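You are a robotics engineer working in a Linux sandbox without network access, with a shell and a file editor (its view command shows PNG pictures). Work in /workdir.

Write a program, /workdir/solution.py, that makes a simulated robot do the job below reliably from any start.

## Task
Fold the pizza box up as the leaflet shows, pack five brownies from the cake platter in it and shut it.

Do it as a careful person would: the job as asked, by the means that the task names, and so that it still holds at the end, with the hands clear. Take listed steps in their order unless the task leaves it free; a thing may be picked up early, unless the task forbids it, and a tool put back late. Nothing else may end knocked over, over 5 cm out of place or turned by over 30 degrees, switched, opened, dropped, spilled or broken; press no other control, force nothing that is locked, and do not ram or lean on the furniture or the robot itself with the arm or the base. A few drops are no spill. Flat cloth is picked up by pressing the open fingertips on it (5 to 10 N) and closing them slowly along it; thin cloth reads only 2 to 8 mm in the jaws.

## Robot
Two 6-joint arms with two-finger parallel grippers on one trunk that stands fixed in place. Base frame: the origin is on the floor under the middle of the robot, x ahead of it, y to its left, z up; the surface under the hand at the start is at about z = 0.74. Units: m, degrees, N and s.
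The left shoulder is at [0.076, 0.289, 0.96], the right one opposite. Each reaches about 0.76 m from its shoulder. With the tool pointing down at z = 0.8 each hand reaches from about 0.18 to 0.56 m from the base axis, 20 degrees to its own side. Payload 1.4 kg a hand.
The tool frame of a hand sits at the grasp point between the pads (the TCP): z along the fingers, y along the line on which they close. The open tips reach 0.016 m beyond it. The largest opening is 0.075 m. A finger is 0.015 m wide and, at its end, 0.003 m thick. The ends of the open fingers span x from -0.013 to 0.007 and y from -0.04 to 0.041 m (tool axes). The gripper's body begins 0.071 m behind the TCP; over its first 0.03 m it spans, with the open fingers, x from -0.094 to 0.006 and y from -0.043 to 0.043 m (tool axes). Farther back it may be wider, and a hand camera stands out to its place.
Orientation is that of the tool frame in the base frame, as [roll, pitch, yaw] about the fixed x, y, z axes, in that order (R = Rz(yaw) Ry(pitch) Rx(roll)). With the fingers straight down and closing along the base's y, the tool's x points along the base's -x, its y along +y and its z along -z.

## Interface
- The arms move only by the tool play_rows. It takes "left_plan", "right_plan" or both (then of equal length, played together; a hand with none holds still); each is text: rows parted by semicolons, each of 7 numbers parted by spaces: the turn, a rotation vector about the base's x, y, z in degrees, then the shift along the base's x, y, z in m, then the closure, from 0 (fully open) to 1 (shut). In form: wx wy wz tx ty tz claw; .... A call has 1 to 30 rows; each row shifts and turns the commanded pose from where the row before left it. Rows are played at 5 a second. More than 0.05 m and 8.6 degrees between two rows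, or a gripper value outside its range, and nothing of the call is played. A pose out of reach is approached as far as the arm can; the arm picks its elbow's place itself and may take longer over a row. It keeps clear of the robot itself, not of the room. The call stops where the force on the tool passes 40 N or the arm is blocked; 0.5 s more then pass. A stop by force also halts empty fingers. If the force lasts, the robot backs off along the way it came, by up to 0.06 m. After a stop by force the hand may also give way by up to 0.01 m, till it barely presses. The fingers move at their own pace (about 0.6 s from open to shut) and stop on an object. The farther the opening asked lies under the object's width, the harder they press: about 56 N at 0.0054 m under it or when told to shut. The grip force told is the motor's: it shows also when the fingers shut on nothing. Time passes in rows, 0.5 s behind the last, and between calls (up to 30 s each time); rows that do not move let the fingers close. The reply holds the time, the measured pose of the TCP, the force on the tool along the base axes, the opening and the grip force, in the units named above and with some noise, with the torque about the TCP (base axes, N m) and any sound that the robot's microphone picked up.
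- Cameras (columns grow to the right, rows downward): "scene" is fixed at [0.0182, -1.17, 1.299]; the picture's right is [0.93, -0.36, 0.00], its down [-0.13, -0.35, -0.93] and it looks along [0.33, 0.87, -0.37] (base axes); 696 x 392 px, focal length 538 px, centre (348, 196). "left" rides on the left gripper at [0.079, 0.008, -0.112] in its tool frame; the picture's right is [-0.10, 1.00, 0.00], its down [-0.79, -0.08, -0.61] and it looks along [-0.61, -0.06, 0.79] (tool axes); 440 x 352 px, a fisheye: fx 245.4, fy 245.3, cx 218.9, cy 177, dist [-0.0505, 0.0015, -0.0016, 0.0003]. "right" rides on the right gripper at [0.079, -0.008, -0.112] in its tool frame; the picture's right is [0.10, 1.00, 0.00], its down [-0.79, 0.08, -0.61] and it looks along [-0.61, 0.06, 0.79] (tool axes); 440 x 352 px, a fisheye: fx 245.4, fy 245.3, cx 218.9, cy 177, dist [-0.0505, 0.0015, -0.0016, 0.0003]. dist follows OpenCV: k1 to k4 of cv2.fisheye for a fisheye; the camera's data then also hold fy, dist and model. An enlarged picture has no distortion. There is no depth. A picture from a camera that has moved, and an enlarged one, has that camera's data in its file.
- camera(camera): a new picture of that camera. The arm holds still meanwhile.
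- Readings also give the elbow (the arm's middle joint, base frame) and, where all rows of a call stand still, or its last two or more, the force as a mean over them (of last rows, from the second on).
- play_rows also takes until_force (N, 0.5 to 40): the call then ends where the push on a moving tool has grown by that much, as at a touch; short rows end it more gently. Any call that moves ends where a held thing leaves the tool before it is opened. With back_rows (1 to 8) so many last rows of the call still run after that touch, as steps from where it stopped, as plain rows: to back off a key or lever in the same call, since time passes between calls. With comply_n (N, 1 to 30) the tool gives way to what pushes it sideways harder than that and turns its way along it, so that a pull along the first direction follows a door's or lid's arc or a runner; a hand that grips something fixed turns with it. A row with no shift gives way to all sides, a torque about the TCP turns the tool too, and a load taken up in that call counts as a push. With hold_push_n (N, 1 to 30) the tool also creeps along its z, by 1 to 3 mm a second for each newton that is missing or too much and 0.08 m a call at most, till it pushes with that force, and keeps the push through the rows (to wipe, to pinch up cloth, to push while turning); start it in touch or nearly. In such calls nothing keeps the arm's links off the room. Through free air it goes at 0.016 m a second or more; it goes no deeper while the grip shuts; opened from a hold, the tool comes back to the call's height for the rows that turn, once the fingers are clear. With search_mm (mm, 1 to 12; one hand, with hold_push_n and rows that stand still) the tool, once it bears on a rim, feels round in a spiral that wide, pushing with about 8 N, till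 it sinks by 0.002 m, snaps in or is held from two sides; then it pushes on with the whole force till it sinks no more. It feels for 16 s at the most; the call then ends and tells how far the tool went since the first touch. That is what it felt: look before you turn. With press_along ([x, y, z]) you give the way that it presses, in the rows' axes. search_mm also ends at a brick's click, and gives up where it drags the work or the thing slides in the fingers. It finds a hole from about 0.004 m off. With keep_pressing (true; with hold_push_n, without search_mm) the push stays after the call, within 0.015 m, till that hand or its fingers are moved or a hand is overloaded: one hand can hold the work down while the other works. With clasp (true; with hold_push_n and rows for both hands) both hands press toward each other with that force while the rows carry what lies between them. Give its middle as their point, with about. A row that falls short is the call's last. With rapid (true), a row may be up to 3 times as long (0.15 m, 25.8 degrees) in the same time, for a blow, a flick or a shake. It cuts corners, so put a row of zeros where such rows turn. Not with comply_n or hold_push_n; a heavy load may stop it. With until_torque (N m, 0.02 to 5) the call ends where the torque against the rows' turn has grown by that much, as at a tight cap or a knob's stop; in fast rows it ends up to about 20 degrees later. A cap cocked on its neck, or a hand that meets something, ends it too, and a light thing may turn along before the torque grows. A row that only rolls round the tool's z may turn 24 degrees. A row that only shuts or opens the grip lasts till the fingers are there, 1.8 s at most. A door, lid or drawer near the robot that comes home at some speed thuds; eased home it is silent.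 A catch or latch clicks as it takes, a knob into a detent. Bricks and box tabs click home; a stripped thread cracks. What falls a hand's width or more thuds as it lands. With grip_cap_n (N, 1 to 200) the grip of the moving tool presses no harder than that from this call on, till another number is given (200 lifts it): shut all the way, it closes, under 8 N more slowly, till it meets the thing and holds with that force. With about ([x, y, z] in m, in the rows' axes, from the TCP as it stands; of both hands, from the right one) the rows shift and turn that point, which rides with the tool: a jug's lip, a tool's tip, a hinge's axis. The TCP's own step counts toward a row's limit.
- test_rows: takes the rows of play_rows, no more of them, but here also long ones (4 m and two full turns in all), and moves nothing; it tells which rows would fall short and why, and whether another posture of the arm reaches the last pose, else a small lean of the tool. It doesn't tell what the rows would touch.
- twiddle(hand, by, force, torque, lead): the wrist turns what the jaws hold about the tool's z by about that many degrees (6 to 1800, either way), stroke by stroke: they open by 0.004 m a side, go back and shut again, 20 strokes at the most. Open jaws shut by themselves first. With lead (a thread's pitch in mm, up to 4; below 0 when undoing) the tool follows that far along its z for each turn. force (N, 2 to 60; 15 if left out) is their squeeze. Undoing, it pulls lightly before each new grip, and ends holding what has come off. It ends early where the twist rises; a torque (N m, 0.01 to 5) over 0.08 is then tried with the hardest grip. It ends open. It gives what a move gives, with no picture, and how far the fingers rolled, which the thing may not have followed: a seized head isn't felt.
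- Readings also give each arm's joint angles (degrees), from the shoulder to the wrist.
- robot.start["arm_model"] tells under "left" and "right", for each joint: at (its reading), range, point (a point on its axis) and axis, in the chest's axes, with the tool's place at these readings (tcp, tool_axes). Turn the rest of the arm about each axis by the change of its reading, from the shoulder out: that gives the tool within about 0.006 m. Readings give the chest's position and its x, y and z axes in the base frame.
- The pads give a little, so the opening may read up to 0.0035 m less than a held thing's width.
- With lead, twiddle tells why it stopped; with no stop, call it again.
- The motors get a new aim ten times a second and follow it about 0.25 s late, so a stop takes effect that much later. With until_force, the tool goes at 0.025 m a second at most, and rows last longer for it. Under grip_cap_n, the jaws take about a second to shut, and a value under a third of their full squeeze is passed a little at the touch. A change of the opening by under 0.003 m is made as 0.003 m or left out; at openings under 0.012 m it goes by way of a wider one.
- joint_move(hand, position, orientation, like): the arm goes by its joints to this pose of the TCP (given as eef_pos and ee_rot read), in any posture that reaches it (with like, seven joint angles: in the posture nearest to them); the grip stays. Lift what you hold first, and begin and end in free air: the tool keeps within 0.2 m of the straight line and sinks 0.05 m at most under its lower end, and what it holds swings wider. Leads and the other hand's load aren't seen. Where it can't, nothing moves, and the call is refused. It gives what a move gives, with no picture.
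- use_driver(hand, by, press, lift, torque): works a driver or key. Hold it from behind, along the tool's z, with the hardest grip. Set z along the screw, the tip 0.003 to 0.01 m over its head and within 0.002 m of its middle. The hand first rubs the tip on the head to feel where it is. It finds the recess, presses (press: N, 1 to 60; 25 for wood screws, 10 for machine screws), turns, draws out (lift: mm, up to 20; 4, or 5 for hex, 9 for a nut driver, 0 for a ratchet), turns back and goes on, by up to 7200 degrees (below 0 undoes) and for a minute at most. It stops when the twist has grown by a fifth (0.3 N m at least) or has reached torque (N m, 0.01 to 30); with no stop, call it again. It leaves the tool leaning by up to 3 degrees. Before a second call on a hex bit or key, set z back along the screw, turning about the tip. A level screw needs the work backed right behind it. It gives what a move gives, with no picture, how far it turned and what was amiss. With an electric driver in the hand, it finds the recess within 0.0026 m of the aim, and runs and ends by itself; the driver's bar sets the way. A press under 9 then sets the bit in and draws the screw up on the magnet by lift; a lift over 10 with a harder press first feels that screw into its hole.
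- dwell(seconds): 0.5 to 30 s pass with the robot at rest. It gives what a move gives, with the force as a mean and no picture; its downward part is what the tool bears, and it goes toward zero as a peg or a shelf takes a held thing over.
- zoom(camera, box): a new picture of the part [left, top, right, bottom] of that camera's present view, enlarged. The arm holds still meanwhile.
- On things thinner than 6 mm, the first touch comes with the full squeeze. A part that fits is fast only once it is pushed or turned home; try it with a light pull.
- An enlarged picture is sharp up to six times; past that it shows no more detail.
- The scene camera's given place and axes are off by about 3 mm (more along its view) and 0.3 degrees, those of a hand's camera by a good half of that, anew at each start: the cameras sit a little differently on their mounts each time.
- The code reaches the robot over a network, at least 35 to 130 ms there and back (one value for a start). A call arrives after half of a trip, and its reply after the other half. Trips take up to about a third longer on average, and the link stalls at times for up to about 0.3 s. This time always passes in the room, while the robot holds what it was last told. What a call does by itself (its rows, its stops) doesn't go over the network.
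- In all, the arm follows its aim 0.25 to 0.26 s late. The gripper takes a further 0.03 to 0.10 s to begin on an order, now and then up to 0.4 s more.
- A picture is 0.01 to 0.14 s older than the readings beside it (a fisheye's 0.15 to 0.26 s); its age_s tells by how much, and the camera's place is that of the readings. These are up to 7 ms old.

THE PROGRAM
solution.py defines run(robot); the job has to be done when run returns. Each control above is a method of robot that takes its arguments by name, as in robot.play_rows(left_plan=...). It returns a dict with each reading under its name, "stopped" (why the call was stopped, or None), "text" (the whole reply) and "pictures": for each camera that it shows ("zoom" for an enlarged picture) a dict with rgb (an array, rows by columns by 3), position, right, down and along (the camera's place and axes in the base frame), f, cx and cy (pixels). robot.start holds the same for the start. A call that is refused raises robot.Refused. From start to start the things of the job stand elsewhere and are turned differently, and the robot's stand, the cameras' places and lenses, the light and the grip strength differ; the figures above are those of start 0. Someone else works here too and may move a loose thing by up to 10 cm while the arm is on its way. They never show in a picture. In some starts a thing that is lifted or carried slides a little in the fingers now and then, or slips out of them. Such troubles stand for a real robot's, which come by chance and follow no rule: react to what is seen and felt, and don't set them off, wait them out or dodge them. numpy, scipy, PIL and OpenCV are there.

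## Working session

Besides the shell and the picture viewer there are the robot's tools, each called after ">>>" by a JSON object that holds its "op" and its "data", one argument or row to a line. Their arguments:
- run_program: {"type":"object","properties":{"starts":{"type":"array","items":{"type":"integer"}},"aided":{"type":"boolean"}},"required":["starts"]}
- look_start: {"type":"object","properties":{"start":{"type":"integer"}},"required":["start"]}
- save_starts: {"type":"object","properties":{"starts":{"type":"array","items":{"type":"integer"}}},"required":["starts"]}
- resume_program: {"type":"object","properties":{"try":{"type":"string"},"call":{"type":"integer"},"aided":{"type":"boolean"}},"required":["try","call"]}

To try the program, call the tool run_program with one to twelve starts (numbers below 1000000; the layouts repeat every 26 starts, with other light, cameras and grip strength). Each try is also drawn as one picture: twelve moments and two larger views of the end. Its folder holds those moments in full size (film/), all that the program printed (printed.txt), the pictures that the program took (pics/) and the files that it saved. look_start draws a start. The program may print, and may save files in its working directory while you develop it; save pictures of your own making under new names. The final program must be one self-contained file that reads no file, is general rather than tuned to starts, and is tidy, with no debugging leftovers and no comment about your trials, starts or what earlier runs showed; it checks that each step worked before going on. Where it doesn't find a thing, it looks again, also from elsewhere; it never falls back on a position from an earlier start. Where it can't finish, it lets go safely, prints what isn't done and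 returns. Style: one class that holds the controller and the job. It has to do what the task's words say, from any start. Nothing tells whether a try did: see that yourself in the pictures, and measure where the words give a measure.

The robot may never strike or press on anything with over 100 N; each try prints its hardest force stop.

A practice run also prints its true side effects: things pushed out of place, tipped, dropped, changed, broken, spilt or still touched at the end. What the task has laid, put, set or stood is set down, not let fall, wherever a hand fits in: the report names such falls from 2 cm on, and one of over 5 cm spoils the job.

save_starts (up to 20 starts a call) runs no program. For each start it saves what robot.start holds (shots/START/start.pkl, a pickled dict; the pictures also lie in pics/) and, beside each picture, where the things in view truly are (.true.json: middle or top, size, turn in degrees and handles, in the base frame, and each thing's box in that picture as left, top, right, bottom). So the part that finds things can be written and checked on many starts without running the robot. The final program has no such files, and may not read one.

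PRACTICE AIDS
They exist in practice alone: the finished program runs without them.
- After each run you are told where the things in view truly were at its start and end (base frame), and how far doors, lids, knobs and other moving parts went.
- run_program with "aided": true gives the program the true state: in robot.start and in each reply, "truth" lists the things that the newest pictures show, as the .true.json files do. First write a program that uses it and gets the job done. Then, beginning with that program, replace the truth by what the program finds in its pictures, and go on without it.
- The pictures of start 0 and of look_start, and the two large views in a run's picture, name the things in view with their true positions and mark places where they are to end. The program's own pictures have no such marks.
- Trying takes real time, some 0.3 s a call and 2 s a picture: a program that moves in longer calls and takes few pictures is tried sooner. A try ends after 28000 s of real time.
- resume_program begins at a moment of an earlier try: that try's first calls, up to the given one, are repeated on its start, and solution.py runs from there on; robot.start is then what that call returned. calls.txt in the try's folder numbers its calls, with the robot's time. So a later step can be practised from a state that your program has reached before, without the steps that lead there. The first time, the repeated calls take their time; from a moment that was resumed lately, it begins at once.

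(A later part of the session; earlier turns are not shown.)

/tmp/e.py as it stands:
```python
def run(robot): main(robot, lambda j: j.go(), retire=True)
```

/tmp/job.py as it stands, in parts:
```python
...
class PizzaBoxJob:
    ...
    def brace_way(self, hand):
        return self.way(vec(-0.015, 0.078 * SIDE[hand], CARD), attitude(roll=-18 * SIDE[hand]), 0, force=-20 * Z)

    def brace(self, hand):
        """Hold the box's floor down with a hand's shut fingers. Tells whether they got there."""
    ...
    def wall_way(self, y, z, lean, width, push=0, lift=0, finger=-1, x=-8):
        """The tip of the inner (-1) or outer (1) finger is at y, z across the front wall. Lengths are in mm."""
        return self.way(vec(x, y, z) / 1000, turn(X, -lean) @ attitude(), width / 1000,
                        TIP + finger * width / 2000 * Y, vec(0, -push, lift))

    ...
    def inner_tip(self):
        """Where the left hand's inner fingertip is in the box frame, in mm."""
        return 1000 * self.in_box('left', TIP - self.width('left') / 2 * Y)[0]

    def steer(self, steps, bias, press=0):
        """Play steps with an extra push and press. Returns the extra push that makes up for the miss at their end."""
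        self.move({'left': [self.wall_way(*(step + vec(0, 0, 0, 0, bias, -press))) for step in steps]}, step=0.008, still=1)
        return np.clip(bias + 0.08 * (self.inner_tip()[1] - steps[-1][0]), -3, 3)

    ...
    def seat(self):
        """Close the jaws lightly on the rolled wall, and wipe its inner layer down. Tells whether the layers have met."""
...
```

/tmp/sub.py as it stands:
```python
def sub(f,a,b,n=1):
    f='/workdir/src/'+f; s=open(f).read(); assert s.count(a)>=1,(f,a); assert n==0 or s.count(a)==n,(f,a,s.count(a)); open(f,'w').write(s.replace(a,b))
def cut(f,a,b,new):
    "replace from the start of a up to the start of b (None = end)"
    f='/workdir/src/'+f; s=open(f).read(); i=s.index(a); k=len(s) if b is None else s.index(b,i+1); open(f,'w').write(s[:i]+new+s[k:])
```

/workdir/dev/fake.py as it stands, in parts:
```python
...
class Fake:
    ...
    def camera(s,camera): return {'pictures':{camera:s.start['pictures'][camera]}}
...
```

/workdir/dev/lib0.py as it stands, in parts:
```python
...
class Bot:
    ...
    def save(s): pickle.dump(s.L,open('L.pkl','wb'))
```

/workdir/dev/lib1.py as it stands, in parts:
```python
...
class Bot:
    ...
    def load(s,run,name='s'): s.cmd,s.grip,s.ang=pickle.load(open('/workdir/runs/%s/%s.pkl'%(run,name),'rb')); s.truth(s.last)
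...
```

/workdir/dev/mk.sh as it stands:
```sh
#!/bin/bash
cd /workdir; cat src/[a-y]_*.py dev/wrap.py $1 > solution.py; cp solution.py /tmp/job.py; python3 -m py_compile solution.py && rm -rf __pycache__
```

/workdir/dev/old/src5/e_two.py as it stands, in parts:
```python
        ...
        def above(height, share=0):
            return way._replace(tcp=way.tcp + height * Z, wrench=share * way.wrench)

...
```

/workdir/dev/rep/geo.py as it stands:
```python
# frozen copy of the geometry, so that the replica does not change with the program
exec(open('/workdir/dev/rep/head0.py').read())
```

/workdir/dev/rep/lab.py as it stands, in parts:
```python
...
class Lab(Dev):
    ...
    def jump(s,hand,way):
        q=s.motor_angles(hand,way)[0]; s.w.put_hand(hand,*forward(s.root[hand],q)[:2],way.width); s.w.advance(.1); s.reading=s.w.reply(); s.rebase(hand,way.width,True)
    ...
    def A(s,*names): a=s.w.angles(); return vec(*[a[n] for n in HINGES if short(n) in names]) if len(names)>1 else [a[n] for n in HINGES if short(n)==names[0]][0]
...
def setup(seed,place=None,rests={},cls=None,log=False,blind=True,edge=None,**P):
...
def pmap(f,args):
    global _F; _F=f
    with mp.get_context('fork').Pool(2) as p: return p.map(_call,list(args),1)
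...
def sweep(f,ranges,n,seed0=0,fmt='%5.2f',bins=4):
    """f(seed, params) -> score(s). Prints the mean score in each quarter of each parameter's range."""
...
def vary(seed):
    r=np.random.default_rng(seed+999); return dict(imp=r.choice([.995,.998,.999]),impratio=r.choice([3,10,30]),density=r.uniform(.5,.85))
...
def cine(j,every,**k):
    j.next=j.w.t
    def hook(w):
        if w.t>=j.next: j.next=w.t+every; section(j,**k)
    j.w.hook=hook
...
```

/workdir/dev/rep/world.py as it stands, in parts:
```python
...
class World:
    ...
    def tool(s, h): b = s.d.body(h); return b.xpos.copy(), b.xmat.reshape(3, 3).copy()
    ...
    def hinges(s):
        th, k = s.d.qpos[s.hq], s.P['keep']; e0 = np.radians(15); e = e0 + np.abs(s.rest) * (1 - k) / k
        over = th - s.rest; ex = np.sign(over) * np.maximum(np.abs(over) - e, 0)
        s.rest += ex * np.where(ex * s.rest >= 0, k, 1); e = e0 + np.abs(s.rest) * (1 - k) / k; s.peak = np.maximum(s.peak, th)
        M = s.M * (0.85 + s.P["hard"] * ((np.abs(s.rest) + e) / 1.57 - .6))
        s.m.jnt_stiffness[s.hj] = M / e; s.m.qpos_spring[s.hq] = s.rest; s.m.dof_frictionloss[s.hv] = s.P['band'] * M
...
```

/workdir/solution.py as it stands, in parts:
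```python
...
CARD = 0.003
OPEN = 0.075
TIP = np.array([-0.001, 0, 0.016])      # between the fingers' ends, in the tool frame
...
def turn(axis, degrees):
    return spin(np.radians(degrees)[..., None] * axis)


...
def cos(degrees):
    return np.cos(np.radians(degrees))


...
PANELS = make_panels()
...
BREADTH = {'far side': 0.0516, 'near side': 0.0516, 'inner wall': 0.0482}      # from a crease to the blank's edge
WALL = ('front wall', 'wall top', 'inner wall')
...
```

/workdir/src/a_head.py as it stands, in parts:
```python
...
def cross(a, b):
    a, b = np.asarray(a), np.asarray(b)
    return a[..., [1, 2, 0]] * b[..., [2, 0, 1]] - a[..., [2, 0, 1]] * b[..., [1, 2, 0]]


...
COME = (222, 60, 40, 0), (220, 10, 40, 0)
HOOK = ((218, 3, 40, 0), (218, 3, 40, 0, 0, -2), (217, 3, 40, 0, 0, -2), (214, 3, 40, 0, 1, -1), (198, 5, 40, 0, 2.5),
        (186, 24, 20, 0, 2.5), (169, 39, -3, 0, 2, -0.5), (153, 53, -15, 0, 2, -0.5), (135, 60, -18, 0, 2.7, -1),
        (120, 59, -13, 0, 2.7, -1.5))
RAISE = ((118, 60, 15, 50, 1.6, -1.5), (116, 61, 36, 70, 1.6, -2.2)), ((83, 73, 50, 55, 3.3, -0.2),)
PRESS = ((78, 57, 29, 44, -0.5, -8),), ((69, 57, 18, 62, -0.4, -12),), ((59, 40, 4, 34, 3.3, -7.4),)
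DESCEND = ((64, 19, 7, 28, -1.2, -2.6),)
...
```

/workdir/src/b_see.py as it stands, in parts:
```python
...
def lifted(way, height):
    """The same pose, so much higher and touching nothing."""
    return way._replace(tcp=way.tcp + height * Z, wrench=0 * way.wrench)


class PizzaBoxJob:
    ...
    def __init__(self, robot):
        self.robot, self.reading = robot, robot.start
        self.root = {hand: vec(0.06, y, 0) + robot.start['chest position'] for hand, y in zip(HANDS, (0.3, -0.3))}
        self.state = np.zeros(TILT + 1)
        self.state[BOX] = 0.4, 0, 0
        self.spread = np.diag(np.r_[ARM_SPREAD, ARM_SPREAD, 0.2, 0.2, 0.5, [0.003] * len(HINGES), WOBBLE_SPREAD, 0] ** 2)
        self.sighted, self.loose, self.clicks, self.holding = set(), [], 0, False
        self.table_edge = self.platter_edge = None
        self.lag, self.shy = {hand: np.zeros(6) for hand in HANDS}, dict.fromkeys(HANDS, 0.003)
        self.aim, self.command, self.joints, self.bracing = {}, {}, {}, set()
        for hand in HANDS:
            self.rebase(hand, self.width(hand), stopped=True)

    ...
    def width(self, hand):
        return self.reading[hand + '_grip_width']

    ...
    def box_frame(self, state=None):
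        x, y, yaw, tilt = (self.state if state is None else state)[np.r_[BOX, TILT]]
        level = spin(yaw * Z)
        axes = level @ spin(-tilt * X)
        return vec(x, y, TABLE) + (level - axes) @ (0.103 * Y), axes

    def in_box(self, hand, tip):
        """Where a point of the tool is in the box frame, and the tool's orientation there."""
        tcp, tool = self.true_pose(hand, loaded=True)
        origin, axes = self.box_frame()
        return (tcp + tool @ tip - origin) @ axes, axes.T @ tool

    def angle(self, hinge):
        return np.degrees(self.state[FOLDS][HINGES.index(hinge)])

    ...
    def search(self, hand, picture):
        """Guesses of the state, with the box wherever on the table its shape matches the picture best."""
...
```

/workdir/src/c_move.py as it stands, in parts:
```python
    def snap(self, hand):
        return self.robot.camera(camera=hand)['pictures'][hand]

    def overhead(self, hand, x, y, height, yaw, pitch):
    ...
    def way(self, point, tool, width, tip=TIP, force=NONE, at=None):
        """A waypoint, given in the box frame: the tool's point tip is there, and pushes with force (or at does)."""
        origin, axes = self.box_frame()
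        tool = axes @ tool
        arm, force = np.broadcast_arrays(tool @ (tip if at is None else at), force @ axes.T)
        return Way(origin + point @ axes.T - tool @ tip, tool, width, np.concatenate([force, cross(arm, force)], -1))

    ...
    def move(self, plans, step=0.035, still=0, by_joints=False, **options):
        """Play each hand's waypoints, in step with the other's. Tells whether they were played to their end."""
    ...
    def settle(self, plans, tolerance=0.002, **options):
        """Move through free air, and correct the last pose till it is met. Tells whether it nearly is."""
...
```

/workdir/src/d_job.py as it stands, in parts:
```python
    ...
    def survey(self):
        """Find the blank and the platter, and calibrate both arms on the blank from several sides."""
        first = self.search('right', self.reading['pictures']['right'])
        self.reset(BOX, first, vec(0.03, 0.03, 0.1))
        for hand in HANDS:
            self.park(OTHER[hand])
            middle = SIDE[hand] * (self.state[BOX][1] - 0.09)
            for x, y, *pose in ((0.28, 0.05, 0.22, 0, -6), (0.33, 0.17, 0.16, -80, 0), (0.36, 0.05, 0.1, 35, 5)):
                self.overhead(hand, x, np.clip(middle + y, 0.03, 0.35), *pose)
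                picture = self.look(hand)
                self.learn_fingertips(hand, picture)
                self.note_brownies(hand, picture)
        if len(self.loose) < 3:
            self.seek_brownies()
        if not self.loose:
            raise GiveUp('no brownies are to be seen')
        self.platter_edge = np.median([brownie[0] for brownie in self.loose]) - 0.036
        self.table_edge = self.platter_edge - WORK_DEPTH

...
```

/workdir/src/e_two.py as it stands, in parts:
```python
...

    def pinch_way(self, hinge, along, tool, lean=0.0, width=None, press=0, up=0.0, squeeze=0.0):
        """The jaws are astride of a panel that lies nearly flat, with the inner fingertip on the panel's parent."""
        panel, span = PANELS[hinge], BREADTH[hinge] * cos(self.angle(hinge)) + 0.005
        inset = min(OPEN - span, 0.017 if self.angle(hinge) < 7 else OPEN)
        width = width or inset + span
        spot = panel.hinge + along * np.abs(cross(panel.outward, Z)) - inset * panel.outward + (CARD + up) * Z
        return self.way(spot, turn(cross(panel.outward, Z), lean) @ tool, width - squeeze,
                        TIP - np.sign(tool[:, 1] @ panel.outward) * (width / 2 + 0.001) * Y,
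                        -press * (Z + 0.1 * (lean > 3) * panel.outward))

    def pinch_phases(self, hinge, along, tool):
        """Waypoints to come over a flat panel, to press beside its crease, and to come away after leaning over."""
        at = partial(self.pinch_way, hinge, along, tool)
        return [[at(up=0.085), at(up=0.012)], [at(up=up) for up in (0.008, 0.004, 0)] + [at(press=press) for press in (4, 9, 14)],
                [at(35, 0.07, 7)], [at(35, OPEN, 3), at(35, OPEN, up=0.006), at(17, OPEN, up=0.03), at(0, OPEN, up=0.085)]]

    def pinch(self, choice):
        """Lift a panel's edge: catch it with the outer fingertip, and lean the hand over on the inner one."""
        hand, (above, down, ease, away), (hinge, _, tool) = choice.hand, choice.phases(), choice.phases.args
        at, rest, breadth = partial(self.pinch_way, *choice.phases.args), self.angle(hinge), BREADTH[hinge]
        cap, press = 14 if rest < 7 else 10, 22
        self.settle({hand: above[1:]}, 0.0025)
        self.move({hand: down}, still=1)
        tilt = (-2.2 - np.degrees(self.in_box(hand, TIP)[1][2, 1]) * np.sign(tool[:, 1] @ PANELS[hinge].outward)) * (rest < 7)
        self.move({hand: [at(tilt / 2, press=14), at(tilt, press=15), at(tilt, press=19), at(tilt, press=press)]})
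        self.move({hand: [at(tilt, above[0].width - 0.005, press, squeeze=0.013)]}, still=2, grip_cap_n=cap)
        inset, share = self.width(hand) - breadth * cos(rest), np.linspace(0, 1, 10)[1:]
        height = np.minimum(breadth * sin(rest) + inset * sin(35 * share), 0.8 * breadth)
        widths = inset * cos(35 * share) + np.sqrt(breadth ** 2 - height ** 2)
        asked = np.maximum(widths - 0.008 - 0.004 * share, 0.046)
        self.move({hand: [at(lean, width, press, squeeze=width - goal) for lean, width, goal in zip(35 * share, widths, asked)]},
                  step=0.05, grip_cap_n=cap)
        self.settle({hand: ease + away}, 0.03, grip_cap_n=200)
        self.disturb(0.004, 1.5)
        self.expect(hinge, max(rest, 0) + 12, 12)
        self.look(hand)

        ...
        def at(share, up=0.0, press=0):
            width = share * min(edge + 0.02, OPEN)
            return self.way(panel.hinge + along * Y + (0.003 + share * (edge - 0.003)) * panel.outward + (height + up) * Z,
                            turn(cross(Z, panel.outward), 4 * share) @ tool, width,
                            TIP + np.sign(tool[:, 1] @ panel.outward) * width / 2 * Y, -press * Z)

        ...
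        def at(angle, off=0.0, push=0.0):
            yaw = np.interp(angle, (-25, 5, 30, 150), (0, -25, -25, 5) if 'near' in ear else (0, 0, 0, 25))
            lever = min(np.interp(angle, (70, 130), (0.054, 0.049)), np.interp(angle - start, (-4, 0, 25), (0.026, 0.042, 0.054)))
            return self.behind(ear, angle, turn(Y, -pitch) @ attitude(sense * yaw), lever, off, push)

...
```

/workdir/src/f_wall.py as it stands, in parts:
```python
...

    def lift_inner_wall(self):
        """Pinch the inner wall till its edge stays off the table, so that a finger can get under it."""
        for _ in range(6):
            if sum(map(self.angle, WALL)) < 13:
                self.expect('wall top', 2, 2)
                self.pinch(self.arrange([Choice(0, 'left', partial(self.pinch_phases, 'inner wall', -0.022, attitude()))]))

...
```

```bash
cd /workdir && cat > dev/pin2.py <<'EOF'
import re,sys,glob,pickle,numpy as np
from scipy.spatial.transform import Rotation as R
for d in sorted(sum([glob.glob('/workdir/runs/%s_start*'%a) for a in sys.argv[1:]],[])):
    T={t[0]:t for t in pickle.load(open(d+'/trace.pkl','rb'))}; ang={}; cur=[]; name=None
    for l in open(d+'/log.txt'):
        if l.startswith('PLAN arrange') and ' - ' in l:
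            k=re.search(r'(near side|far side|inner wall)',l); name={'near side':'nS','far side':'fS','inner wall':'IW'}[k.group(1)] if k else None; yaw=re.search(r'\[ ?(-?\d+)',l); cur=[]; r0=ang.get(name,0)
        for k,v in re.findall(r'(fS|nS|IW|WT)=(-?\d+)',l): ang[k]=int(v)
        m=re.match(r'#(\d+) t\d+ pinch:\d+(.*)',l)
        if not m or not name: continue
        p=re.search(r'\|(\w) (-?\d+),(-?\d+),(-?\d+) w([\d.]+) g(\d+)',l)
        if p:
            h={'l':'left','r':'right'}[p.group(1)]; r=T[int(m.group(1))][3]; M=R.from_euler('xyz',r[h+'_ee_rot'],degrees=True).as_matrix()
            out={'nS':[-1,0,0],'fS':[1,0,0],'IW':[0,1,0]}[name]; y=M[:,1]*np.sign(M[:,1]@out); ax=np.cross(y,[0,0,1])
            cur.append((int(p.group(4)),float(p.group(5)),int(p.group(6)),r[h+'_contact_force'][2],np.array(r[h+'_ft_torque'])@ax,np.degrees(np.arcsin(y[2])),np.array(r[h+'_contact_force'])@y))
        elif 'SEE' in l and len(cur)>=6:
            c=cur[-5:]; res=ang.get(name,0)+(ang.get('WT',0) if name=='IW' else 0)
            if r0<5 and name!='IW': print(d[14:].replace('start',''),name,h[0],yaw.group(1),'->%2d'%res,' | '.join('z%d w%.0f F%.0f/%.0f M%.2f t%.1f'%(a[0],a[1],a[3],a[6],a[4],a[5]) for a in c[:3]))
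            cur=[]
EOF
python3 dev/pin2.py 058 059 | sort -t'>' -k2 -n | cut -c1-150
```

```text
058_14 fS r 90 -> 0 z3 w69 F16/2 M-0.59 t1.4 | z2 w69 F24/-1 M-0.84 t-0.3 | z2 w65 F22/1 M-0.82 t-0.3
058_14 fS r 90 -> 0 z3 w71 F15/-0 M-0.58 t2.2 | z1 w71 F23/-1 M-0.84 t-0.1 | z2 w61 F22/-1 M-0.74 t-0.6
058_14 fS r 90 -> 0 z3 w71 F16/2 M-0.63 t2.2 | z1 w71 F23/-2 M-0.85 t-0.2 | z2 w62 F22/0 M-0.71 t-0.9
058_20 nS l -90 -> 0 z2 w69 F16/-0 M-0.54 t0.9 | z1 w69 F24/-1 M-0.90 t-0.8 | z1 w62 F26/-0 M-0.87 t-1.1
058_22 nS r 90 -> 0 z8 w71 F11/0 M-0.37 t-1.9 | z7 w65 F8/-0 M-0.29 t-2.2 | z23 w51 F28/16 M-0.34 t34.7
058_25 fS r 90 -> 0 z2 w58 F23/-1 M-0.73 t-5.3 | z18 w48 F14/8 M-0.20 t27.1 | z25 w69 F15/9 M-0.28 t29.2
059_18 nS l -90 -> 0 z0 w74 F15/1 M-0.55 t0.4 | z-1 w75 F20/-1 M-0.79 t-1.6 | z-2 w64 F20/1 M-0.69 t-2.0
059_18 nS l -90 -> 0 z0 w75 F14/1 M-0.51 t0.4 | z-2 w75 F21/-0 M-0.83 t-1.6 | z-2 w65 F21/-0 M-0.75 t-2.1
059_18 nS l -90 -> 0 z0 w75 F14/1 M-0.55 t0.2 | z-1 w75 F21/-2 M-0.81 t-1.5 | z-2 w65 F22/0 M-0.75 t-1.9
059_18 nS l -90 -> 0 z0 w75 F14/2 M-0.58 t0.2 | z-2 w75 F21/-1 M-0.81 t-1.5 | z-2 w65 F21/-0 M-0.78 t-2.3
059_18 nS l -90 -> 0 z1 w74 F14/-1 M-0.52 t0.2 | z-1 w75 F21/-2 M-0.86 t-1.4 | z-1 w65 F22/0 M-0.75 t-1.9
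059_18 nS l -90 -> 0 z1 w75 F14/-0 M-0.57 t0.1 | z-1 w75 F21/-1 M-0.81 t-1.6 | z-1 w65 F21/1 M-0.78 t-2.1
059_18 nS l -90 -> 0 z1 w75 F14/2 M-0.50 t-0.3 | z-1 w75 F19/-1 M-0.76 t-2.2 | z-1 w66 F22/0 M-0.78 t-2.5
059_18 nS l -90 -> 0 z1 w75 F15/1 M-0.55 t0.1 | z-1 w75 F21/-2 M-0.85 t-1.6 | z-1 w65 F22/0 M-0.80 t-2.1
059_18 nS l -90 -> 0 z1 w75 F15/1 M-0.61 t0.0 | z0 w75 F21/-1 M-0.78 t-1.3 | z-1 w65 F22/0 M-0.79 t-1.7
059_8 fS r 90 -> 0 z2 w75 F16/0 M-0.62 t-0.3 | z1 w75 F23/-2 M-0.87 t-1.9 | z1 w68 F21/-1 M-0.78 t-2.3
058_13 fS r 90 -> 1 z3 w69 F9/2 M-0.29 t0.6 | z2 w58 F8/-2 M-0.21 t0.8 | z24 w66 F14/7 M-0.37 t32.9
058_15 fS l -90 -> 1 z4 w61 F3/-0 M-0.14 t1.0 | z5 w50 F4/2 M-0.15 t1.4 | z19 w61 F10/4 M-0.30 t25.8
058_2 nS l -90 -> 1 z5 w65 F17/1 M-0.61 t4.3 | z4 w65 F24/-0 M-0.87 t2.4 | z3 w61 F1/0 M0.04 t1.6
058_2 nS l -90 -> 1 z5 w74 F20/2 M-0.81 t4.4 | z4 w74 F22/-0 M-0.92 t2.2 | z1 w67 F0/1 M-0.04 t0.9
058_4 nS l 90 -> 2 z4 w69 F18/1 M-0.68 t3.4 | z2 w69 F25/1 M-0.93 t2.2 | z2 w61 F24/1 M-0.82 t2.0
058_6 fS r 90 -> 2 z2 w65 F15/0 M-0.46 t1.2 | z1 w65 F24/-1 M-0.81 t-0.5 | z1 w58 F21/1 M-0.74 t-1.0
058_20 nS l -90 -> 4 z2 w68 F17/0 M-0.56 t0.7 | z1 w68 F24/-2 M-0.86 t-0.8 | z0 w59 F25/1 M-0.87 t-1.2
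058_14 fS r 90 -> 5 z3 w74 F16/1 M-0.67 t1.9 | z2 w74 F23/-2 M-0.86 t0.4 | z2 w66 F21/0 M-0.78 t-0.4
058_22 nS r 90 -> 5 z8 w73 F28/-2 M-0.64 t-3.0 | z7 w65 F27/-0 M-0.83 t-3.3 | z18 w51 F25/19 M-0.41 t33.5
058_25 nS r 90 -> 5 z3 w65 F17/0 M-0.56 t4.3 | z1 w65 F24/0 M-0.87 t2.5 | z1 w57 F24/1 M-0.89 t2.9
058_9 fS l -90 -> 5 z4 w65 F16/1 M-0.61 t0.8 | z4 w65 F26/-0 M-1.01 t-1.6 | z4 w56 F23/0 M-0.78 t-1.6
059_10 nS l -90 -> 5 z0 w75 F15/0 M-0.57 t-0.4 | z-1 w75 F23/-2 M-0.84 t-2.1 | z-1 w67 F23/-1 M-0.78 t-2.5
058_1 fS r 90 -> 6 z2 w69 F16/1 M-0.58 t2.6 | z1 w69 F24/-1 M-0.88 t1.2 | z1 w66 F22/2 M-0.83 t1.3
058_15 nS l 90 -> 6 z4 w72 F17/0 M-0.62 t-0.6 | z1 w72 F23/-1 M-0.90 t-2.4 | z0 w67 F23/0 M-0.85 t-1.8
059_11 fS r 90 -> 6 z2 w71 F15/-1 M-0.54 t0.5 | z1 w71 F23/-1 M-0.88 t-1.1 | z1 w67 F20/0 M-0.78 t-1.2
058_15 fS l -90 -> 7 z5 w65 F15/1 M-0.50 t1.8 | z3 w65 F23/-1 M-0.87 t-0.4 | z3 w56 F22/-2 M-0.69 t-1.0
058_13 fS r 90 -> 8 z3 w69 F17/2 M-0.64 t0.7 | z2 w69 F24/-1 M-0.87 t-1.5 | z3 w62 F24/0 M-0.81 t-1.5
058_6 nS r 90 -> 8 z3 w70 F17/1 M-0.66 t0.7 | z2 w70 F25/-1 M-0.89 t-1.5 | z2 w64 F25/0 M-0.91 t-1.8
058_20 fS l -90 -> 9 z1 w71 F16/-1 M-0.56 t-0.6 | z1 w71 F26/-2 M-0.63 t-1.8 | z1 w66 F23/1 M-0.89 t-1.7
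058_25 fS r 90 -> 9 z2 w60 F24/-1 M-0.75 t-5.5 | z18 w45 F18/9 M-0.22 t26.3 | z25 w69 F19/9 M-0.41 t30.8
059_5 fS l -90 -> 9 z3 w75 F17/1 M-0.67 t2.7 | z1 w75 F22/-4 M0.04 t0.9 | z1 w67 F20/2 M-0.88 t1.0
058_4 fS r 90 ->11 z-1 w71 F14/1 M-0.59 t0.4 | z-2 w71 F22/-2 M-0.85 t-1.5 | z-1 w66 F21/0 M-0.74 t-1.8
059_16 fS l -90 ->11 z4 w75 F15/1 M-0.51 t0.3 | z2 w75 F20/-2 M-0.76 t-2.3 | z3 w65 F20/-0 M-0.72 t-2.5
058_0 fS r 90 ->12 z5 w71 F17/1 M-0.61 t-2.3 | z3 w71 F26/-5 M-0.87 t-4.3 | z3 w65 F22/-2 M-0.73 t-4.5
059_10 fS r 90 ->13 z4 w75 F17/-0 M-0.62 t-0.3 | z3 w75 F23/-3 M-0.83 t-2.2 | z3 w68 F21/1 M-0.85 t-2.4
059_7 fS r 90 ->13 z5 w75 F17/-1 M-0.63 t-0.9 | z5 w75 F25/-6 M-0.13 t-2.9 | z5 w67 F23/-2 M-0.82 t-2.9
058_22 fS r 90 ->14 z4 w65 F16/-0 M-0.53 t1.1 | z4 w65 F25/-2 M-0.86 t-0.9 | z4 w59 F23/1 M-0.81 t-1.3
058_2 nS l -90 ->15 z4 w65 F19/2 M-0.65 t4.0 | z4 w65 F28/2 M-1.04 t2.6 | z3 w59 F28/3 M-1.03 t2.0
058_20 nS l -90 ->15 z2 w65 F18/0 M-0.58 t0.4 | z1 w65 F24/-0 M-0.79 t-0.9 | z1 w59 F25/1 M-0.78 t-1.0
058_6 fS r 90 ->15 z1 w69 F16/2 M-0.64 t1.3 | z-1 w69 F22/-2 M-0.81 t-0.9 | z0 w60 F21/1 M-0.73 t-1.1
059_3 fS l -90 ->15 z6 w75 F15/1 M-0.62 t1.1 | z5 w74 F24/-5 M0.21 t-1.4 | z5 w64 F22/-1 M-0.73 t-1.7
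058_13 nS r 90 ->16 z4 w71 F15/0 M-0.54 t-0.0 | z3 w71 F23/-2 M-0.87 t-1.4 | z3 w65 F22/-0 M-0.81 t-1.8
058_1 nS r 90 ->17 z6 w70 F18/1 M-0.60 t-2.0 | z5 w70 F22/-1 M-0.75 t-3.4 | z5 w63 F5/-0 M-0.17 t-4.4
058_2 fS r 90 ->17 z5 w72 F17/-1 M-0.62 t-3.2 | z5 w72 F26/-3 M-0.95 t-4.8 | z4 w67 F23/-0 M-0.85 t-5.1
058_4 nS l 90 ->17 z1 w65 F23/1 M-0.89 t1.7 | z0 w56 F24/2 M-0.83 t1.7 | z21 w46 F25/16 M-0.19 t36.6
059_7 nS l -90 ->17 z3 w75 F16/-1 M-0.57 t1.5 | z1 w75 F20/-1 M-0.80 t-0.2 | z1 w67 F21/0 M-0.82 t-0.4
059_8 fS r 90 ->17 z2 w75 F16/2 M-0.66 t-0.4 | z1 w75 F23/-3 M-0.87 t-2.0 | z1 w65 F21/0 M-0.80 t-2.8
059_8 nS r 90 ->17 z5 w74 F16/1 M-0.66 t2.0 | z5 w74 F16/0 M-0.55 t1.9 | z3 w66 F27/-1 M-0.65 t0.2
058_0 nS r 90 ->18 z5 w72 F16/2 M-0.63 t2.8 | z3 w72 F25/-0 M-0.98 t1.7 | z4 w66 F25/2 M-0.97 t1.4
058_9 nS r 90 ->18 z7 w74 F19/3 M-0.72 t3.3 | z6 w74 F28/1 M-1.09 t1.9 | z6 w66 F27/1 M-0.97 t1.3
059_11 nS r 90 ->18 z5 w75 F16/1 M-0.66 t1.2 | z4 w75 F23/-3 M-0.33 t-0.1 | z4 w66 F23/1 M-0.89 t-0.3
059_17 fS l -90 ->18 z4 w75 F17/-1 M-0.61 t-3.3 | z4 w74 F24/-6 M-0.04 t-5.1 | z4 w67 F22/-3 M-0.76 t-5.1
059_3 nS r 90 ->18 z6 w75 F17/-0 M-0.62 t-0.1 | z5 w75 F23/0 M-0.87 t-1.4 | z4 w65 F23/1 M-0.83 t-2.2
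059_16 nS r 90 ->19 z8 w75 F18/1 M-0.70 t1.9 | z7 w75 F20/-0 M-0.75 t0.0 | z6 w66 F18/-1 M-0.56 t-0.7
059_17 nS r -90 ->19 z5 w75 F20/3 M-0.82 t2.9 | z1 w75 F22/-0 M-0.90 t1.6 | z1 w68 F23/2 M-0.94 t1.7
059_5 nS r 90 ->19 z5 w75 F17/0 M-0.64 t-0.7 | z4 w75 F24/-1 M-0.93 t-1.8 | z4 w68 F24/0 M-0.87 t-2.5
```

```bash
cd /workdir && cp -r src /tmp/src_17 && cat > /tmp/p1.py <<'EOF'
exec(open('/tmp/sub.py').read())
sub('c_move.py', """        return self.robot.camera(camera=hand)['pictures'][hand]
""", """        \"\"\"A picture from a hand's camera, without its colour cast: the gripper's body, at the bottom, is grey.\"\"\"
        picture = self.robot.camera(camera=hand)['pictures'][hand]
        grey = self.grey.setdefault(hand, picture['rgb'][300:, 170:280].mean((0, 1)))
        return {**picture, 'rgb': np.clip(picture['rgb'] * grey.mean() / grey, 0, 255).astype(np.uint8)}
""")
sub('b_see.py', "self.aim, self.command, self.joints, self.bracing = {}, {}, {}, set()", "self.aim, self.command, self.joints, self.grey, self.bracing = {}, {}, {}, {}, set()")
sub('d_job.py', "self.search('right', self.reading['pictures']['right'])", "self.search('right', self.snap('right'))")
cut('e_two.py', "    def pinch_way(", "    def pinch_phases(", '''    def pinch_way(self, hinge, along, tool, lean=0.0, width=OPEN, press=0, up=0.0, squeeze=0.0):
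        """The jaws are astride of a panel that lies nearly flat, with the inner fingertip on the panel's parent."""
        panel, inset = PANELS[hinge], OPEN - 0.005 - BREADTH[hinge] * cos(self.angle(hinge))
        spot = panel.hinge + along * np.abs(cross(panel.outward, Z)) - inset * panel.outward + (CARD + up) * Z
        return self.way(spot, turn(cross(panel.outward, Z), lean) @ tool, width - squeeze,
                        TIP - np.sign(tool[:, 1] @ panel.outward) * (width / 2 + 0.001) * Y,
                        -press * (Z + 0.1 * (lean > 3) * panel.outward))

''')
sub('e_two.py', "[at(35, 0.07, 7)], [at(35, OPEN, 3), at(35, OPEN, up=0.006), at(17, OPEN, up=0.03), at(0, OPEN, up=0.085)]]", "[at(35, 0.07, 7)], [at(35, press=3), at(35, up=0.006), at(17, up=0.03), at(up=0.085)]]")
cut('e_two.py', "        cap, press = 14 if rest", "        inset, share = self.width(hand)", '''        catch, hold = (7, 4.5) if hinge in WALL else (14, 14) if rest < 7 else (10, 10)      # a light grip bends the wall's top
        press, crease = 22, cross(PANELS[hinge].outward, Z)
        self.settle({hand: above[1:]}, 0.0025)
        self.move({hand: down}, still=1)
        tilt = (-2.2 - np.degrees(self.in_box(hand, TIP)[1][2, 1]) * np.sign(tool[:, 1] @ PANELS[hinge].outward)) * (rest < 7)
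        self.move({hand: [at(tilt / 2, press=14), at(tilt, press=15), at(tilt, press=19), at(tilt, press=press)]})
        for _ in range(3 * (rest < 7)):                    # tilt on till the outer finger, too, bears on the table
            if self.reading[hand + '_ft_torque'] @ self.box_frame()[1] @ crease < -0.028 * self.reading[hand + '_contact_force'][2]:
                tilt -= 1.1
                self.move({hand: [at(tilt, press=press)]})
        self.move({hand: [at(tilt, OPEN - 0.005, press, squeeze=0.013)]}, still=2, grip_cap_n=catch)
''')
sub('e_two.py', "step=0.05, grip_cap_n=cap)", "step=0.05, grip_cap_n=hold)")
sub('f_wall.py', "if sum(map(self.angle, WALL)) < 13:", "if sum(map(self.angle, WALL)) < least:")
sub('f_wall.py', "def lift_inner_wall(self):", "def lift_inner_wall(self, least=7):")
EOF
python3 /tmp/p1.py; dev/mk.sh /tmp/e.py; sed -n '/def hook_phases/,/def roll_phases/p' runs/054_start4/solution.py | cut -c1-160; sed -n '/def wall_way/,/^$/p' runs/054_start4/solution.py | cut -c1-160; python3 -c "
import numpy as np; np.set_printoptions(precision=1,suppress=True); print(np.load('/tmp/evo6.npy'))"
```

```text
    def hook_phases(self):
        """Waypoints to get under the inner wall, to draw it over till the wall's top is creased, and to let go."""
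        at = partial(self.wall_way, -1, x=-8)
        return [[at(222, 60, 40, 0), at(220, 10, 40, 0)],
                [at(218, 3, 40, 0), at(218, 3, 40, 0, 0, -2), at(217, 3, 40, 0, 0, -2), at(214, 3, 40, 0, 1, -1), at(201, 5, 40, 0, 2.5),
                 at(197, 30, 20, 0, 2.5), at(186, 54, -5, 0, 2, -0.5), at(161, 75, -20, 0, 1.6, -1), at(132, 82, -24, 0, 1.3, -1)],
                [at(112, 78, -24, 0, 1.2, -1.3), at(101, 74, -15, 0, 1.2, -1.8), at(94, 68, 5, 30, 1.1, -2.2), at(93, 66, 10, 34, 1.1, -2.2)],
                [at(104, 82, 10, 30), at(135, 105, 10, 30), at(160, 125, 10, 30)]]

    def roll_phases(self):
    def wall_way(self, finger, y, z, lean, width, push=0, lift=0, squeeze=0, x=-16):
        """The tip of the outer (1) or inner (-1) finger is at y, z across the front wall. Lengths are in mm."""
        return self.way(vec(x, y, z) / 1000, turn(X, -lean) @ attitude(), (width - squeeze) / 1000,
                        TIP + finger * width / 2000 * Y, vec(0, -push, lift))

[[ 76.4  76.8  51.6  42.6   2.7  -0.5]
 [ 87.4  56.7  33.   29.3  -0.2  -8.1]
 [ 79.9  60.9  17.3  58.    1.1 -12.4]
 [ 69.5  40.9   6.4  33.9   3.2  -9.4]
 [ 61.7   4.2  21.3  13.8  -0.9  -4.3]
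 [ 80.5   8.9  -2.6  19.4  -0.1  -4.8]
 [ 92.1  10.9   1.1  12.   -3.8  -6.7]
 [ 88.5  21.6   1.9  12.   -2.6 -10.9]
 [ 91.8  10.9   1.   12.   -5.7 -22.4]]
```

```bash
cd /workdir && cat > /tmp/c1.py <<'EOF'
exec(open('/workdir/dev/rep/lab.py').read())
OLD1=((218,3,40,0),(218,3,40,0,0,-2),(217,3,40,0,0,-2),(214,3,40,0,1,-1),(201,5,40,0,2.5),(197,30,20,0,2.5),(186,54,-5,0,2,-.5),(161,75,-20,0,1.6,-1),(132,82,-24,0,1.3,-1))
OLD2=((112,78,-24,0,1.2,-1.3),(101,74,-15,0,1.2,-1.8),(94,68,5,30,1.1,-2.2),(93,66,10,34,1.1,-2.2))
def mk(seed,rests,P):
    j=setup(seed,(.38,0,0),dict(fBE=86,nBE=86,FW=0,**rests),edge=.58,**P)
    j.jump('right',lifted(j.brace_way('right'),.02)); j.jump('left',lifted(j.wall_way(*COME[1]),.01)); j.brace('right')
    j.settle({'left':[j.wall_way(*COME[1])]},.002); return j
def st(j): return np.r_[j.A('FW','WT','IW'),j.inner_tip()[1:]]
def AB(seed,P):
    j=mk(seed,dict(fS=79,nS=79,fFE=80,nFE=80,WT=11,IW=0),P); j.move({'left':[j.wall_way(*s) for s in OLD1]},step=.012); a=st(j); j.move({'left':[j.wall_way(*s) for s in OLD2]},step=.012); b=st(j)
    j=mk(seed,dict(fS=76,nS=76,fFE=67,nFE=67,WT=3,IW=19),P); j.move({'left':[j.wall_way(*s) for s in HOOK]},step=.012); c=st(j); j.steer(RAISE[0],0); d=st(j)
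    return np.r_[a,b,c,d]
if __name__=='__main__':
    print('real  ', '49 30 11 143 92 | 50 85 12 114 65 | 25 18 88 128 57 | 31 18 91 122 55')
    for P in eval(sys.argv[1]):
        R=np.array(pmap(lambda s:AB(s,P),range(2))).mean(0); print(' | '.join(' '.join('%.0f'%v for v in r) for r in R.reshape(4,5)),P,flush=True)
EOF
python3 /tmp/c1.py "[dict(fw=.75,mu_pad=.9),dict(fw=.75,mu_pad=1.4),dict(fw=1,mu_pad=.9),dict(fw=.75,mu_pad=.6),dict(fw=.75,mu_pad=.9,hard=-.1),dict(fw=.75,mu_pad=.9,moment=.6),dict(fw=.75,mu_pad=.9,band=.2)]"; sed -n 1,12p dev/rep/world.py | cut -c1-250
```

```text
real   49 30 11 143 92 | 50 85 12 114 65 | 25 18 88 128 57 | 31 18 91 122 55
46 34 13 143 90 | 46 86 17 97 67 | 43 35 52 125 67 | 42 51 48 119 61 {'fw': 0.75, 'mu_pad': 0.9}
47 33 13 143 90 | 48 85 17 97 67 | 34 43 57 124 64 | 33 55 52 120 60 {'fw': 0.75, 'mu_pad': 1.4}
26 26 7 133 82 | 25 52 7 98 61 | 37 42 51 128 63 | 35 57 47 123 57 {'fw': 1, 'mu_pad': 0.9}
44 35 14 143 91 | 45 88 17 98 67 | 53 26 41 127 69 | 64 24 30 119 61 {'fw': 0.75, 'mu_pad': 0.6}
46 33 13 144 91 | 46 90 13 97 67 | 44 21 63 127 67 | 46 25 72 119 62 {'fw': 0.75, 'mu_pad': 0.9, 'hard': -0.1}
7 22 1 122 76 | 7 21 0 93 58 | 48 40 56 118 63 | 45 48 52 116 61 {'fw': 0.75, 'mu_pad': 0.9, 'moment': 0.6}
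29 23 7 135 84 | 29 48 9 96 63 | 37 39 54 127 66 | 35 56 50 120 60 {'fw': 0.75, 'mu_pad': 0.9, 'band': 0.2}
"""My own physics stand-in for the robot and the box, built from measurements. Development only."""
import mujoco, pickle, json, glob, copy, numpy as np
from geo import *
TRUE = {n: 'pizza box ' + n.replace('far', 'left').replace('near', 'right').replace('wing', 'lid wing').replace('flap', 'lid flap') for n in HINGES}
LENGTH = {'front wall': .196, 'wall top': .188, 'inner wall': .188, 'back wall': .194, 'lid': .187, 'flap': .176, 'side': .198, 'ear': .047, 'wing': .18}
P0 = dict(density=0.75, moment=1.0, keep=0.58, band=0.07, damp=0.012, mu_table=0.55, mu_pad=0.75, mu_card=0.45, dt=0.002, imp=0.998, tc=0.006,
          impratio=10, arm_fric=1.15, err=1.0, arm=4e-5, ear=1.0, noslip=0, cham=0.0, hard=0.02, fw=1.0, slot=(0.0905, 0.0968))
def f(a): return ' '.join('%.6g' % v for v in np.ravel(a))
def prism(o, z0=-CARD / 2, z1=CARD / 2): return np.r_[np.c_[o[:, :2], [z0] * len(o)], np.c_[o[:, :2], [z1] * len(o)]]
def rect(x0, x1, y0, y1): return np.array([(x0, y0), (x1, y0), (x1, y1), (x0, y1)])
def layout(n):
    d = '/workdir/shots/%d' % (n % 26); s = pickle.load(open(d + '/start.pkl', 'rb'))
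```

```bash
cd /workdir && python3 - <<'EOF'
p='dev/rep/world.py'; s=open(p).read()
s=s.replace("hard=0.02, fw=1.0,","hard=0.02, soft=0.0, r0=15, fw=1.0,")
s=s.replace("""M = s.M * (0.85 + s.P["hard"] * ((np.abs(s.rest) + e) / 1.57 - .6))""","""M = s.M * (0.85 + s.P["hard"] * ((np.abs(s.rest) + e) / 1.57 - .6)) * (1 - s.P['soft'] * (1 - np.exp(-np.degrees(np.abs(s.rest)) / s.P['r0'])))""")
open(p,'w').write(s)
EOF
cat > /tmp/c2.py <<'EOF'
exec(open('/tmp/c1.py').read().rsplit("if __na"+"me__",1)[0])
REAL=np.array([49,30,11,143,92,50,85,12,114,65,25,18,88,128,57,31,18,91,122,55.]); W=np.array([4,5,2,4,4,4,5,2,20,4,6,5,9,3,3,6,5,7,3,3.])
r=np.random.default_rng(0); K=[dict(soft=r.uniform(.05,.55),r0=r.choice([5,12,30,80]),fw=r.uniform(.65,1.05),moment=r.uniform(.8,1.4),mu_pad=r.uniform(.7,1.3),band=r.uniform(.03,.14)) for _ in range(90)]
R=np.array(pmap(lambda i:AB(i%2,K[i]),range(len(K)))); e=(((R-REAL)/W)**2).mean(1)
print('real  ', '49 30 11 143 92 | 50 85 12 114 65 | 25 18 88 128 57 | 31 18 91 122 55')
for i in np.argsort(e)[:14]: print('%.1f'%e[i],' | '.join(' '.join('%.0f'%v for v in r) for r in R[i].reshape(4,5)),' '.join('%s=%.2f'%kv for kv in K[i].items()))
EOF
time python3 /tmp/c2.py
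```

```text
real   49 30 11 143 92 | 50 85 12 114 65 | 25 18 88 128 57 | 31 18 91 122 55
0.4 46 34 12 142 91 | 46 92 12 97 67 | 31 18 87 126 60 | 34 16 95 121 56 soft=0.34 r0=30.00 fw=0.70 moment=0.99 mu_pad=1.13 band=0.13
0.5 46 32 12 145 91 | 46 91 12 98 68 | 29 20 80 130 62 | 30 19 93 123 55 soft=0.41 r0=80.00 fw=0.77 moment=1.09 mu_pad=1.23 band=0.13
0.7 46 33 10 145 91 | 46 92 11 97 67 | 26 16 93 129 57 | 21 13 106 122 53 soft=0.55 r0=30.00 fw=0.83 moment=1.25 mu_pad=1.00 band=0.09
0.9 43 39 12 143 89 | 42 92 14 100 66 | 26 18 90 129 58 | 26 16 100 124 52 soft=0.39 r0=30.00 fw=0.90 moment=1.03 mu_pad=1.30 band=0.14
0.9 43 36 13 144 89 | 43 92 14 100 66 | 31 21 77 130 62 | 33 21 90 124 55 soft=0.37 r0=80.00 fw=0.87 moment=1.03 mu_pad=1.07 band=0.10
1.2 46 31 11 147 90 | 45 90 12 99 68 | 29 21 71 135 64 | 31 19 91 127 53 soft=0.46 r0=80.00 fw=0.84 moment=1.29 mu_pad=1.11 band=0.12
1.3 44 34 12 147 89 | 43 92 12 101 67 | 27 21 74 135 62 | 27 21 90 128 53 soft=0.15 r0=12.00 fw=0.96 moment=1.29 mu_pad=0.94 band=0.06
1.3 47 32 11 146 91 | 44 92 12 98 67 | 40 18 76 126 65 | 36 14 93 120 60 soft=0.41 r0=30.00 fw=0.88 moment=1.30 mu_pad=1.02 band=0.12
1.4 43 44 13 137 88 | 45 92 14 96 66 | 34 18 90 123 60 | 34 16 96 119 56 soft=0.37 r0=30.00 fw=0.67 moment=0.81 mu_pad=1.19 band=0.13
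1.5 42 37 12 146 88 | 41 92 14 102 66 | 23 18 89 132 57 | 22 16 101 128 49 soft=0.38 r0=30.00 fw=1.02 moment=1.25 mu_pad=1.22 band=0.06
1.5 49 30 11 145 91 | 47 89 12 98 67 | 41 20 71 127 67 | 39 16 88 120 61 soft=0.44 r0=80.00 fw=0.82 moment=1.24 mu_pad=1.13 band=0.13
1.6 45 39 13 142 88 | 42 92 13 102 64 | 40 20 74 126 65 | 36 17 90 121 59 soft=0.43 r0=80.00 fw=1.02 moment=1.09 mu_pad=1.22 band=0.11
1.7 48 33 12 143 91 | 47 90 11 98 66 | 42 19 74 124 66 | 40 16 88 119 61 soft=0.24 r0=30.00 fw=0.82 moment=1.09 mu_pad=1.29 band=0.12
1.7 40 41 12 145 88 | 39 92 15 101 67 | 24 18 91 130 57 | 20 15 104 125 51 soft=0.45 r0=30.00 fw=0.98 moment=1.16 mu_pad=1.09 band=0.13
real	1m33.596s
user	2m59.193s
sys	0m0.338s
```

```bash
cd /workdir && sed -i 's/moment=1.0, keep=0.58, band=0.07/moment=1.1, keep=0.58, band=0.11/; s/mu_pad=0.75, mu_card/mu_pad=1.1, mu_card/; s/soft=0.0, r0=15, fw=1.0/soft=0.38, r0=30, fw=0.82/' dev/rep/world.py
cat > /tmp/s2.py <<'EOF'
exec(open('/workdir/dev/rep/lab.py').read())
def prep(seed,S=None,log=False,mixed=None):
    r=np.random.default_rng(seed); u=r.uniform; E=u(61,71); S=S or u(72,79); m=u()<.1 if mixed is None else mixed
    j=setup(seed,(.37+u(-.025,.015),u(-.03,.03),u(-4,4)),dict(fS=S+u(-2,2)+1,nS=S+u(-2,2)+1,fFE=E+u(-3,3),nFE=E+u(-3,3),fBE=88,nBE=88,FW=0,WT=u(6,10) if m else u(9,16),IW=u(3,7) if m else u(0,3)),edge=.58,log=log,
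            mu_card=u(.38,.65),mu_pad=u(.9,1.25),fw=u(.7,.95),moment=u(.95,1.25),band=u(.08,.14),soft=u(.3,.45),r0=r.choice([20,30,60]),**vary(seed))
    j.jump('right',lifted(j.brace_way('right'),.02)); j.jump('left',lifted(j.wall_way(*COME[1]),.01)); j.brace('right')
    j.settle({'left':[j.wall_way(*COME[1])]},.002); j.clicks=0; return j
def chain(j,hook,rais,press=PRESS,desc=DESCEND,say=False):
    T=[]
    def note(t): T.append(np.r_[j.A('FW','WT','IW'),j.A('fFE'),j.A('nFE'),j.inner_tip()[1:]]); say and print(t,T[-1].round())
    j.move({'left':[j.wall_way(*s) for s in hook]},step=.012); note('hook'); b=0
    for s in rais: b=j.steer(s,b); note('raise')
    if sum(T[-1][:3])<130: return T
    for extra in (0,5):
        for n,s in enumerate(press): b=j.steer(s,b,extra*(n>0)); note('press')
        if j.inner_tip()[2]<44: break
    j.steer(desc,b); note('desc'); return T
def good(T): a=T[-1]; return a[0]>75 and a[1]+a[2]>140
def fam(k):
    d,e=k['d'],k['e']
    hook=HOOK[:4]+((201,5,40,0,2.5),(197,30,20,0,2.5),(186-d*.7,54-d*.7,-5,0,2,-.5),(161-d*.2,75-d,-20,0,1.6,-1),(132+d*.2,82-d,-24,0,1.3,-1),(112+d*.5,78-d*.8,-24,0,1.2,-1.3),(101+d*.6,74-d*.6,-15,0,1.2,-1.8))
    rais=(((101+e*.5,73-e*.7,15,50,.1+k['F'],-.5),(96+e*.7,71-e*.7,36,70,.3+k['F'],-2.2)),((81+k['g'],75-k['g'],50,55,3.3,-.2),))
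    return hook,rais
def f(seed,k):
    j=prep(seed); T=chain(j,*fam(k)); g=good(T)
    if g: j.seat()
    return T[0][1]/100,sum(T[1][:3])>125,sum(T[2][:3])>130 and T[2][0]>70,g,j.clicks>0
if __name__=='__main__':
    sweep(f,dict(d=(0,10),e=(0,10),F=(0,1),g=(0,6)),120,100,fmt="%4.2f")
EOF
python3 /tmp/s2.py
```

```text
n 120 of 120 mean 0.63 0.64 0.19 0.29 0.29 130s
d        (0,10)             0.60 0.59 0.67 0.69 | 0.69 0.62 0.68 0.57 | 0.23 0.16 0.24 0.14 | 0.38 0.19 0.38 0.21 | 0.38 0.19 0.38 0.21
e        (0,10)             0.62 0.71 0.56 0.63 | 0.54 0.77 0.56 0.74 | 0.08 0.35 0.19 0.17 | 0.21 0.35 0.33 0.30 | 0.21 0.35 0.33 0.30
F        (0,1)              0.65 0.58 0.64 0.67 | 0.62 0.69 0.66 0.59 | 0.14 0.17 0.26 0.19 | 0.24 0.31 0.31 0.30 | 0.24 0.31 0.31 0.30
g        (0,6)              0.62 0.63 0.59 0.68 | 0.63 0.71 0.56 0.65 | 0.44 0.13 0.12 0.11 | 0.26 0.39 0.24 0.27 | 0.26 0.39 0.24 0.27
```

```bash
cd /workdir && cat > /tmp/s3.py <<'EOF'
exec(open('/tmp/s2.py').read().rsplit("if __na"+"me__",1)[0])
k=dict(d=4,e=4,F=.4,g=1)
def g(seed):
    j=prep(seed); a=j.A('WT','IW').round(); T=chain(j,*fam(k)); return '%d %s '%(seed,a)+' | '.join(' '.join('%.0f'%v for v in t) for t in T[:3]+T[-1:])
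for x in pmap(g,range(100,120)): print(x)
j=prep(int(sys.argv[1])); cine(j,.45,y1=230); chain(j,*fam(k)); j.save(6,pick=slice(2,38))
EOF
python3 /tmp/s3.py 100
```

```text
100 [16.  1.] 48 72 12 73 72 112 74 | 48 83 10 77 77 104 68 | 73 67 6 89 89 81 76 | 91 90 45 90 90 78 32
101 [14.  2.] 36 81 15 73 70 116 72 | 9 38 1 73 72 102 64 | 11 39 2 72 72 77 76 | 11 39 2 72 72 77 76
102 [10.  1.] 35 79 14 66 67 115 73 | 35 92 14 77 77 105 66 | 45 48 1 73 71 90 64 | 45 48 1 73 71 90 64
103 [12.  2.] 43 74 16 71 71 110 73 | 47 82 15 79 78 102 69 | 72 66 10 88 88 79 78 | 90 89 48 90 90 74 32
104 [9. 1.] 49 68 16 74 73 111 77 | 49 82 14 81 81 102 69 | 75 65 9 90 91 79 77 | 90 90 47 90 90 77 33
105 [8. 6.] 42 67 23 71 70 112 74 | 40 84 19 76 76 103 66 | 69 63 12 84 83 79 80 | 90 90 58 90 90 74 26
106 [13.  0.] 42 78 11 71 71 112 73 | 37 92 11 78 78 102 67 | 42 91 1 74 74 97 81 | 14 80 1 74 73 122 15
107 [10.  1.] 39 76 14 68 72 112 77 | 39 92 13 80 81 102 68 | 61 81 8 83 84 83 75 | 90 90 45 90 90 73 34
108 [12.  2.] 2 22 2 69 70 97 63 | 2 21 2 69 70 100 62 | 2 21 2 68 69 74 81 | 2 21 2 68 69 74 81
109 [16.  1.] 44 69 15 70 72 116 77 | 42 87 13 78 77 104 68 | 44 80 14 72 75 93 70 | 80 26 12 86 86 84 28
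110 [12.  1.] 36 82 11 68 69 113 73 | 37 92 13 80 78 104 66 | 66 75 6 85 83 81 76 | 90 90 46 90 90 72 34
111 [11.  2.] 39 86 13 74 73 112 71 | 16 48 3 63 63 103 61 | 36 92 5 70 69 104 81 | 11 85 3 63 63 128 14
112 [9. 2.] 1 23 3 60 63 96 67 | 1 22 2 60 63 102 60 | 1 22 2 60 63 76 76 | 1 22 2 60 63 76 76
113 [12.  2.] 46 65 17 70 70 113 78 | 43 84 14 76 78 103 68 | 69 69 9 86 88 80 77 | 90 90 56 90 90 71 25
114 [10. -0.] 43 75 13 71 71 112 78 | 42 89 10 80 78 102 68 | 47 45 0 75 71 91 63 | 47 45 0 75 71 91 63
115 [10.  0.] 34 88 10 69 70 113 72 | 13 49 1 70 71 103 58 | 18 89 2 70 71 108 63 | 18 89 2 70 71 108 63
116 [11.  0.] 44 78 12 72 72 111 75 | 46 86 12 79 79 101 69 | 72 70 7 87 87 80 77 | 90 90 56 90 90 75 25
117 [15.  1.] 45 71 12 70 70 116 76 | 42 91 11 82 84 105 65 | 68 73 7 87 88 81 79 | 89 89 64 89 90 75 21
118 [9. 2.] 43 72 17 72 74 112 77 | 38 89 15 77 75 104 68 | 45 47 3 74 76 89 64 | 45 47 3 74 76 89 64
119 [10.  2.] 38 79 15 71 73 112 73 | 36 91 13 76 78 104 65 | 68 67 7 83 84 81 79 | 89 89 63 90 90 71 21
```

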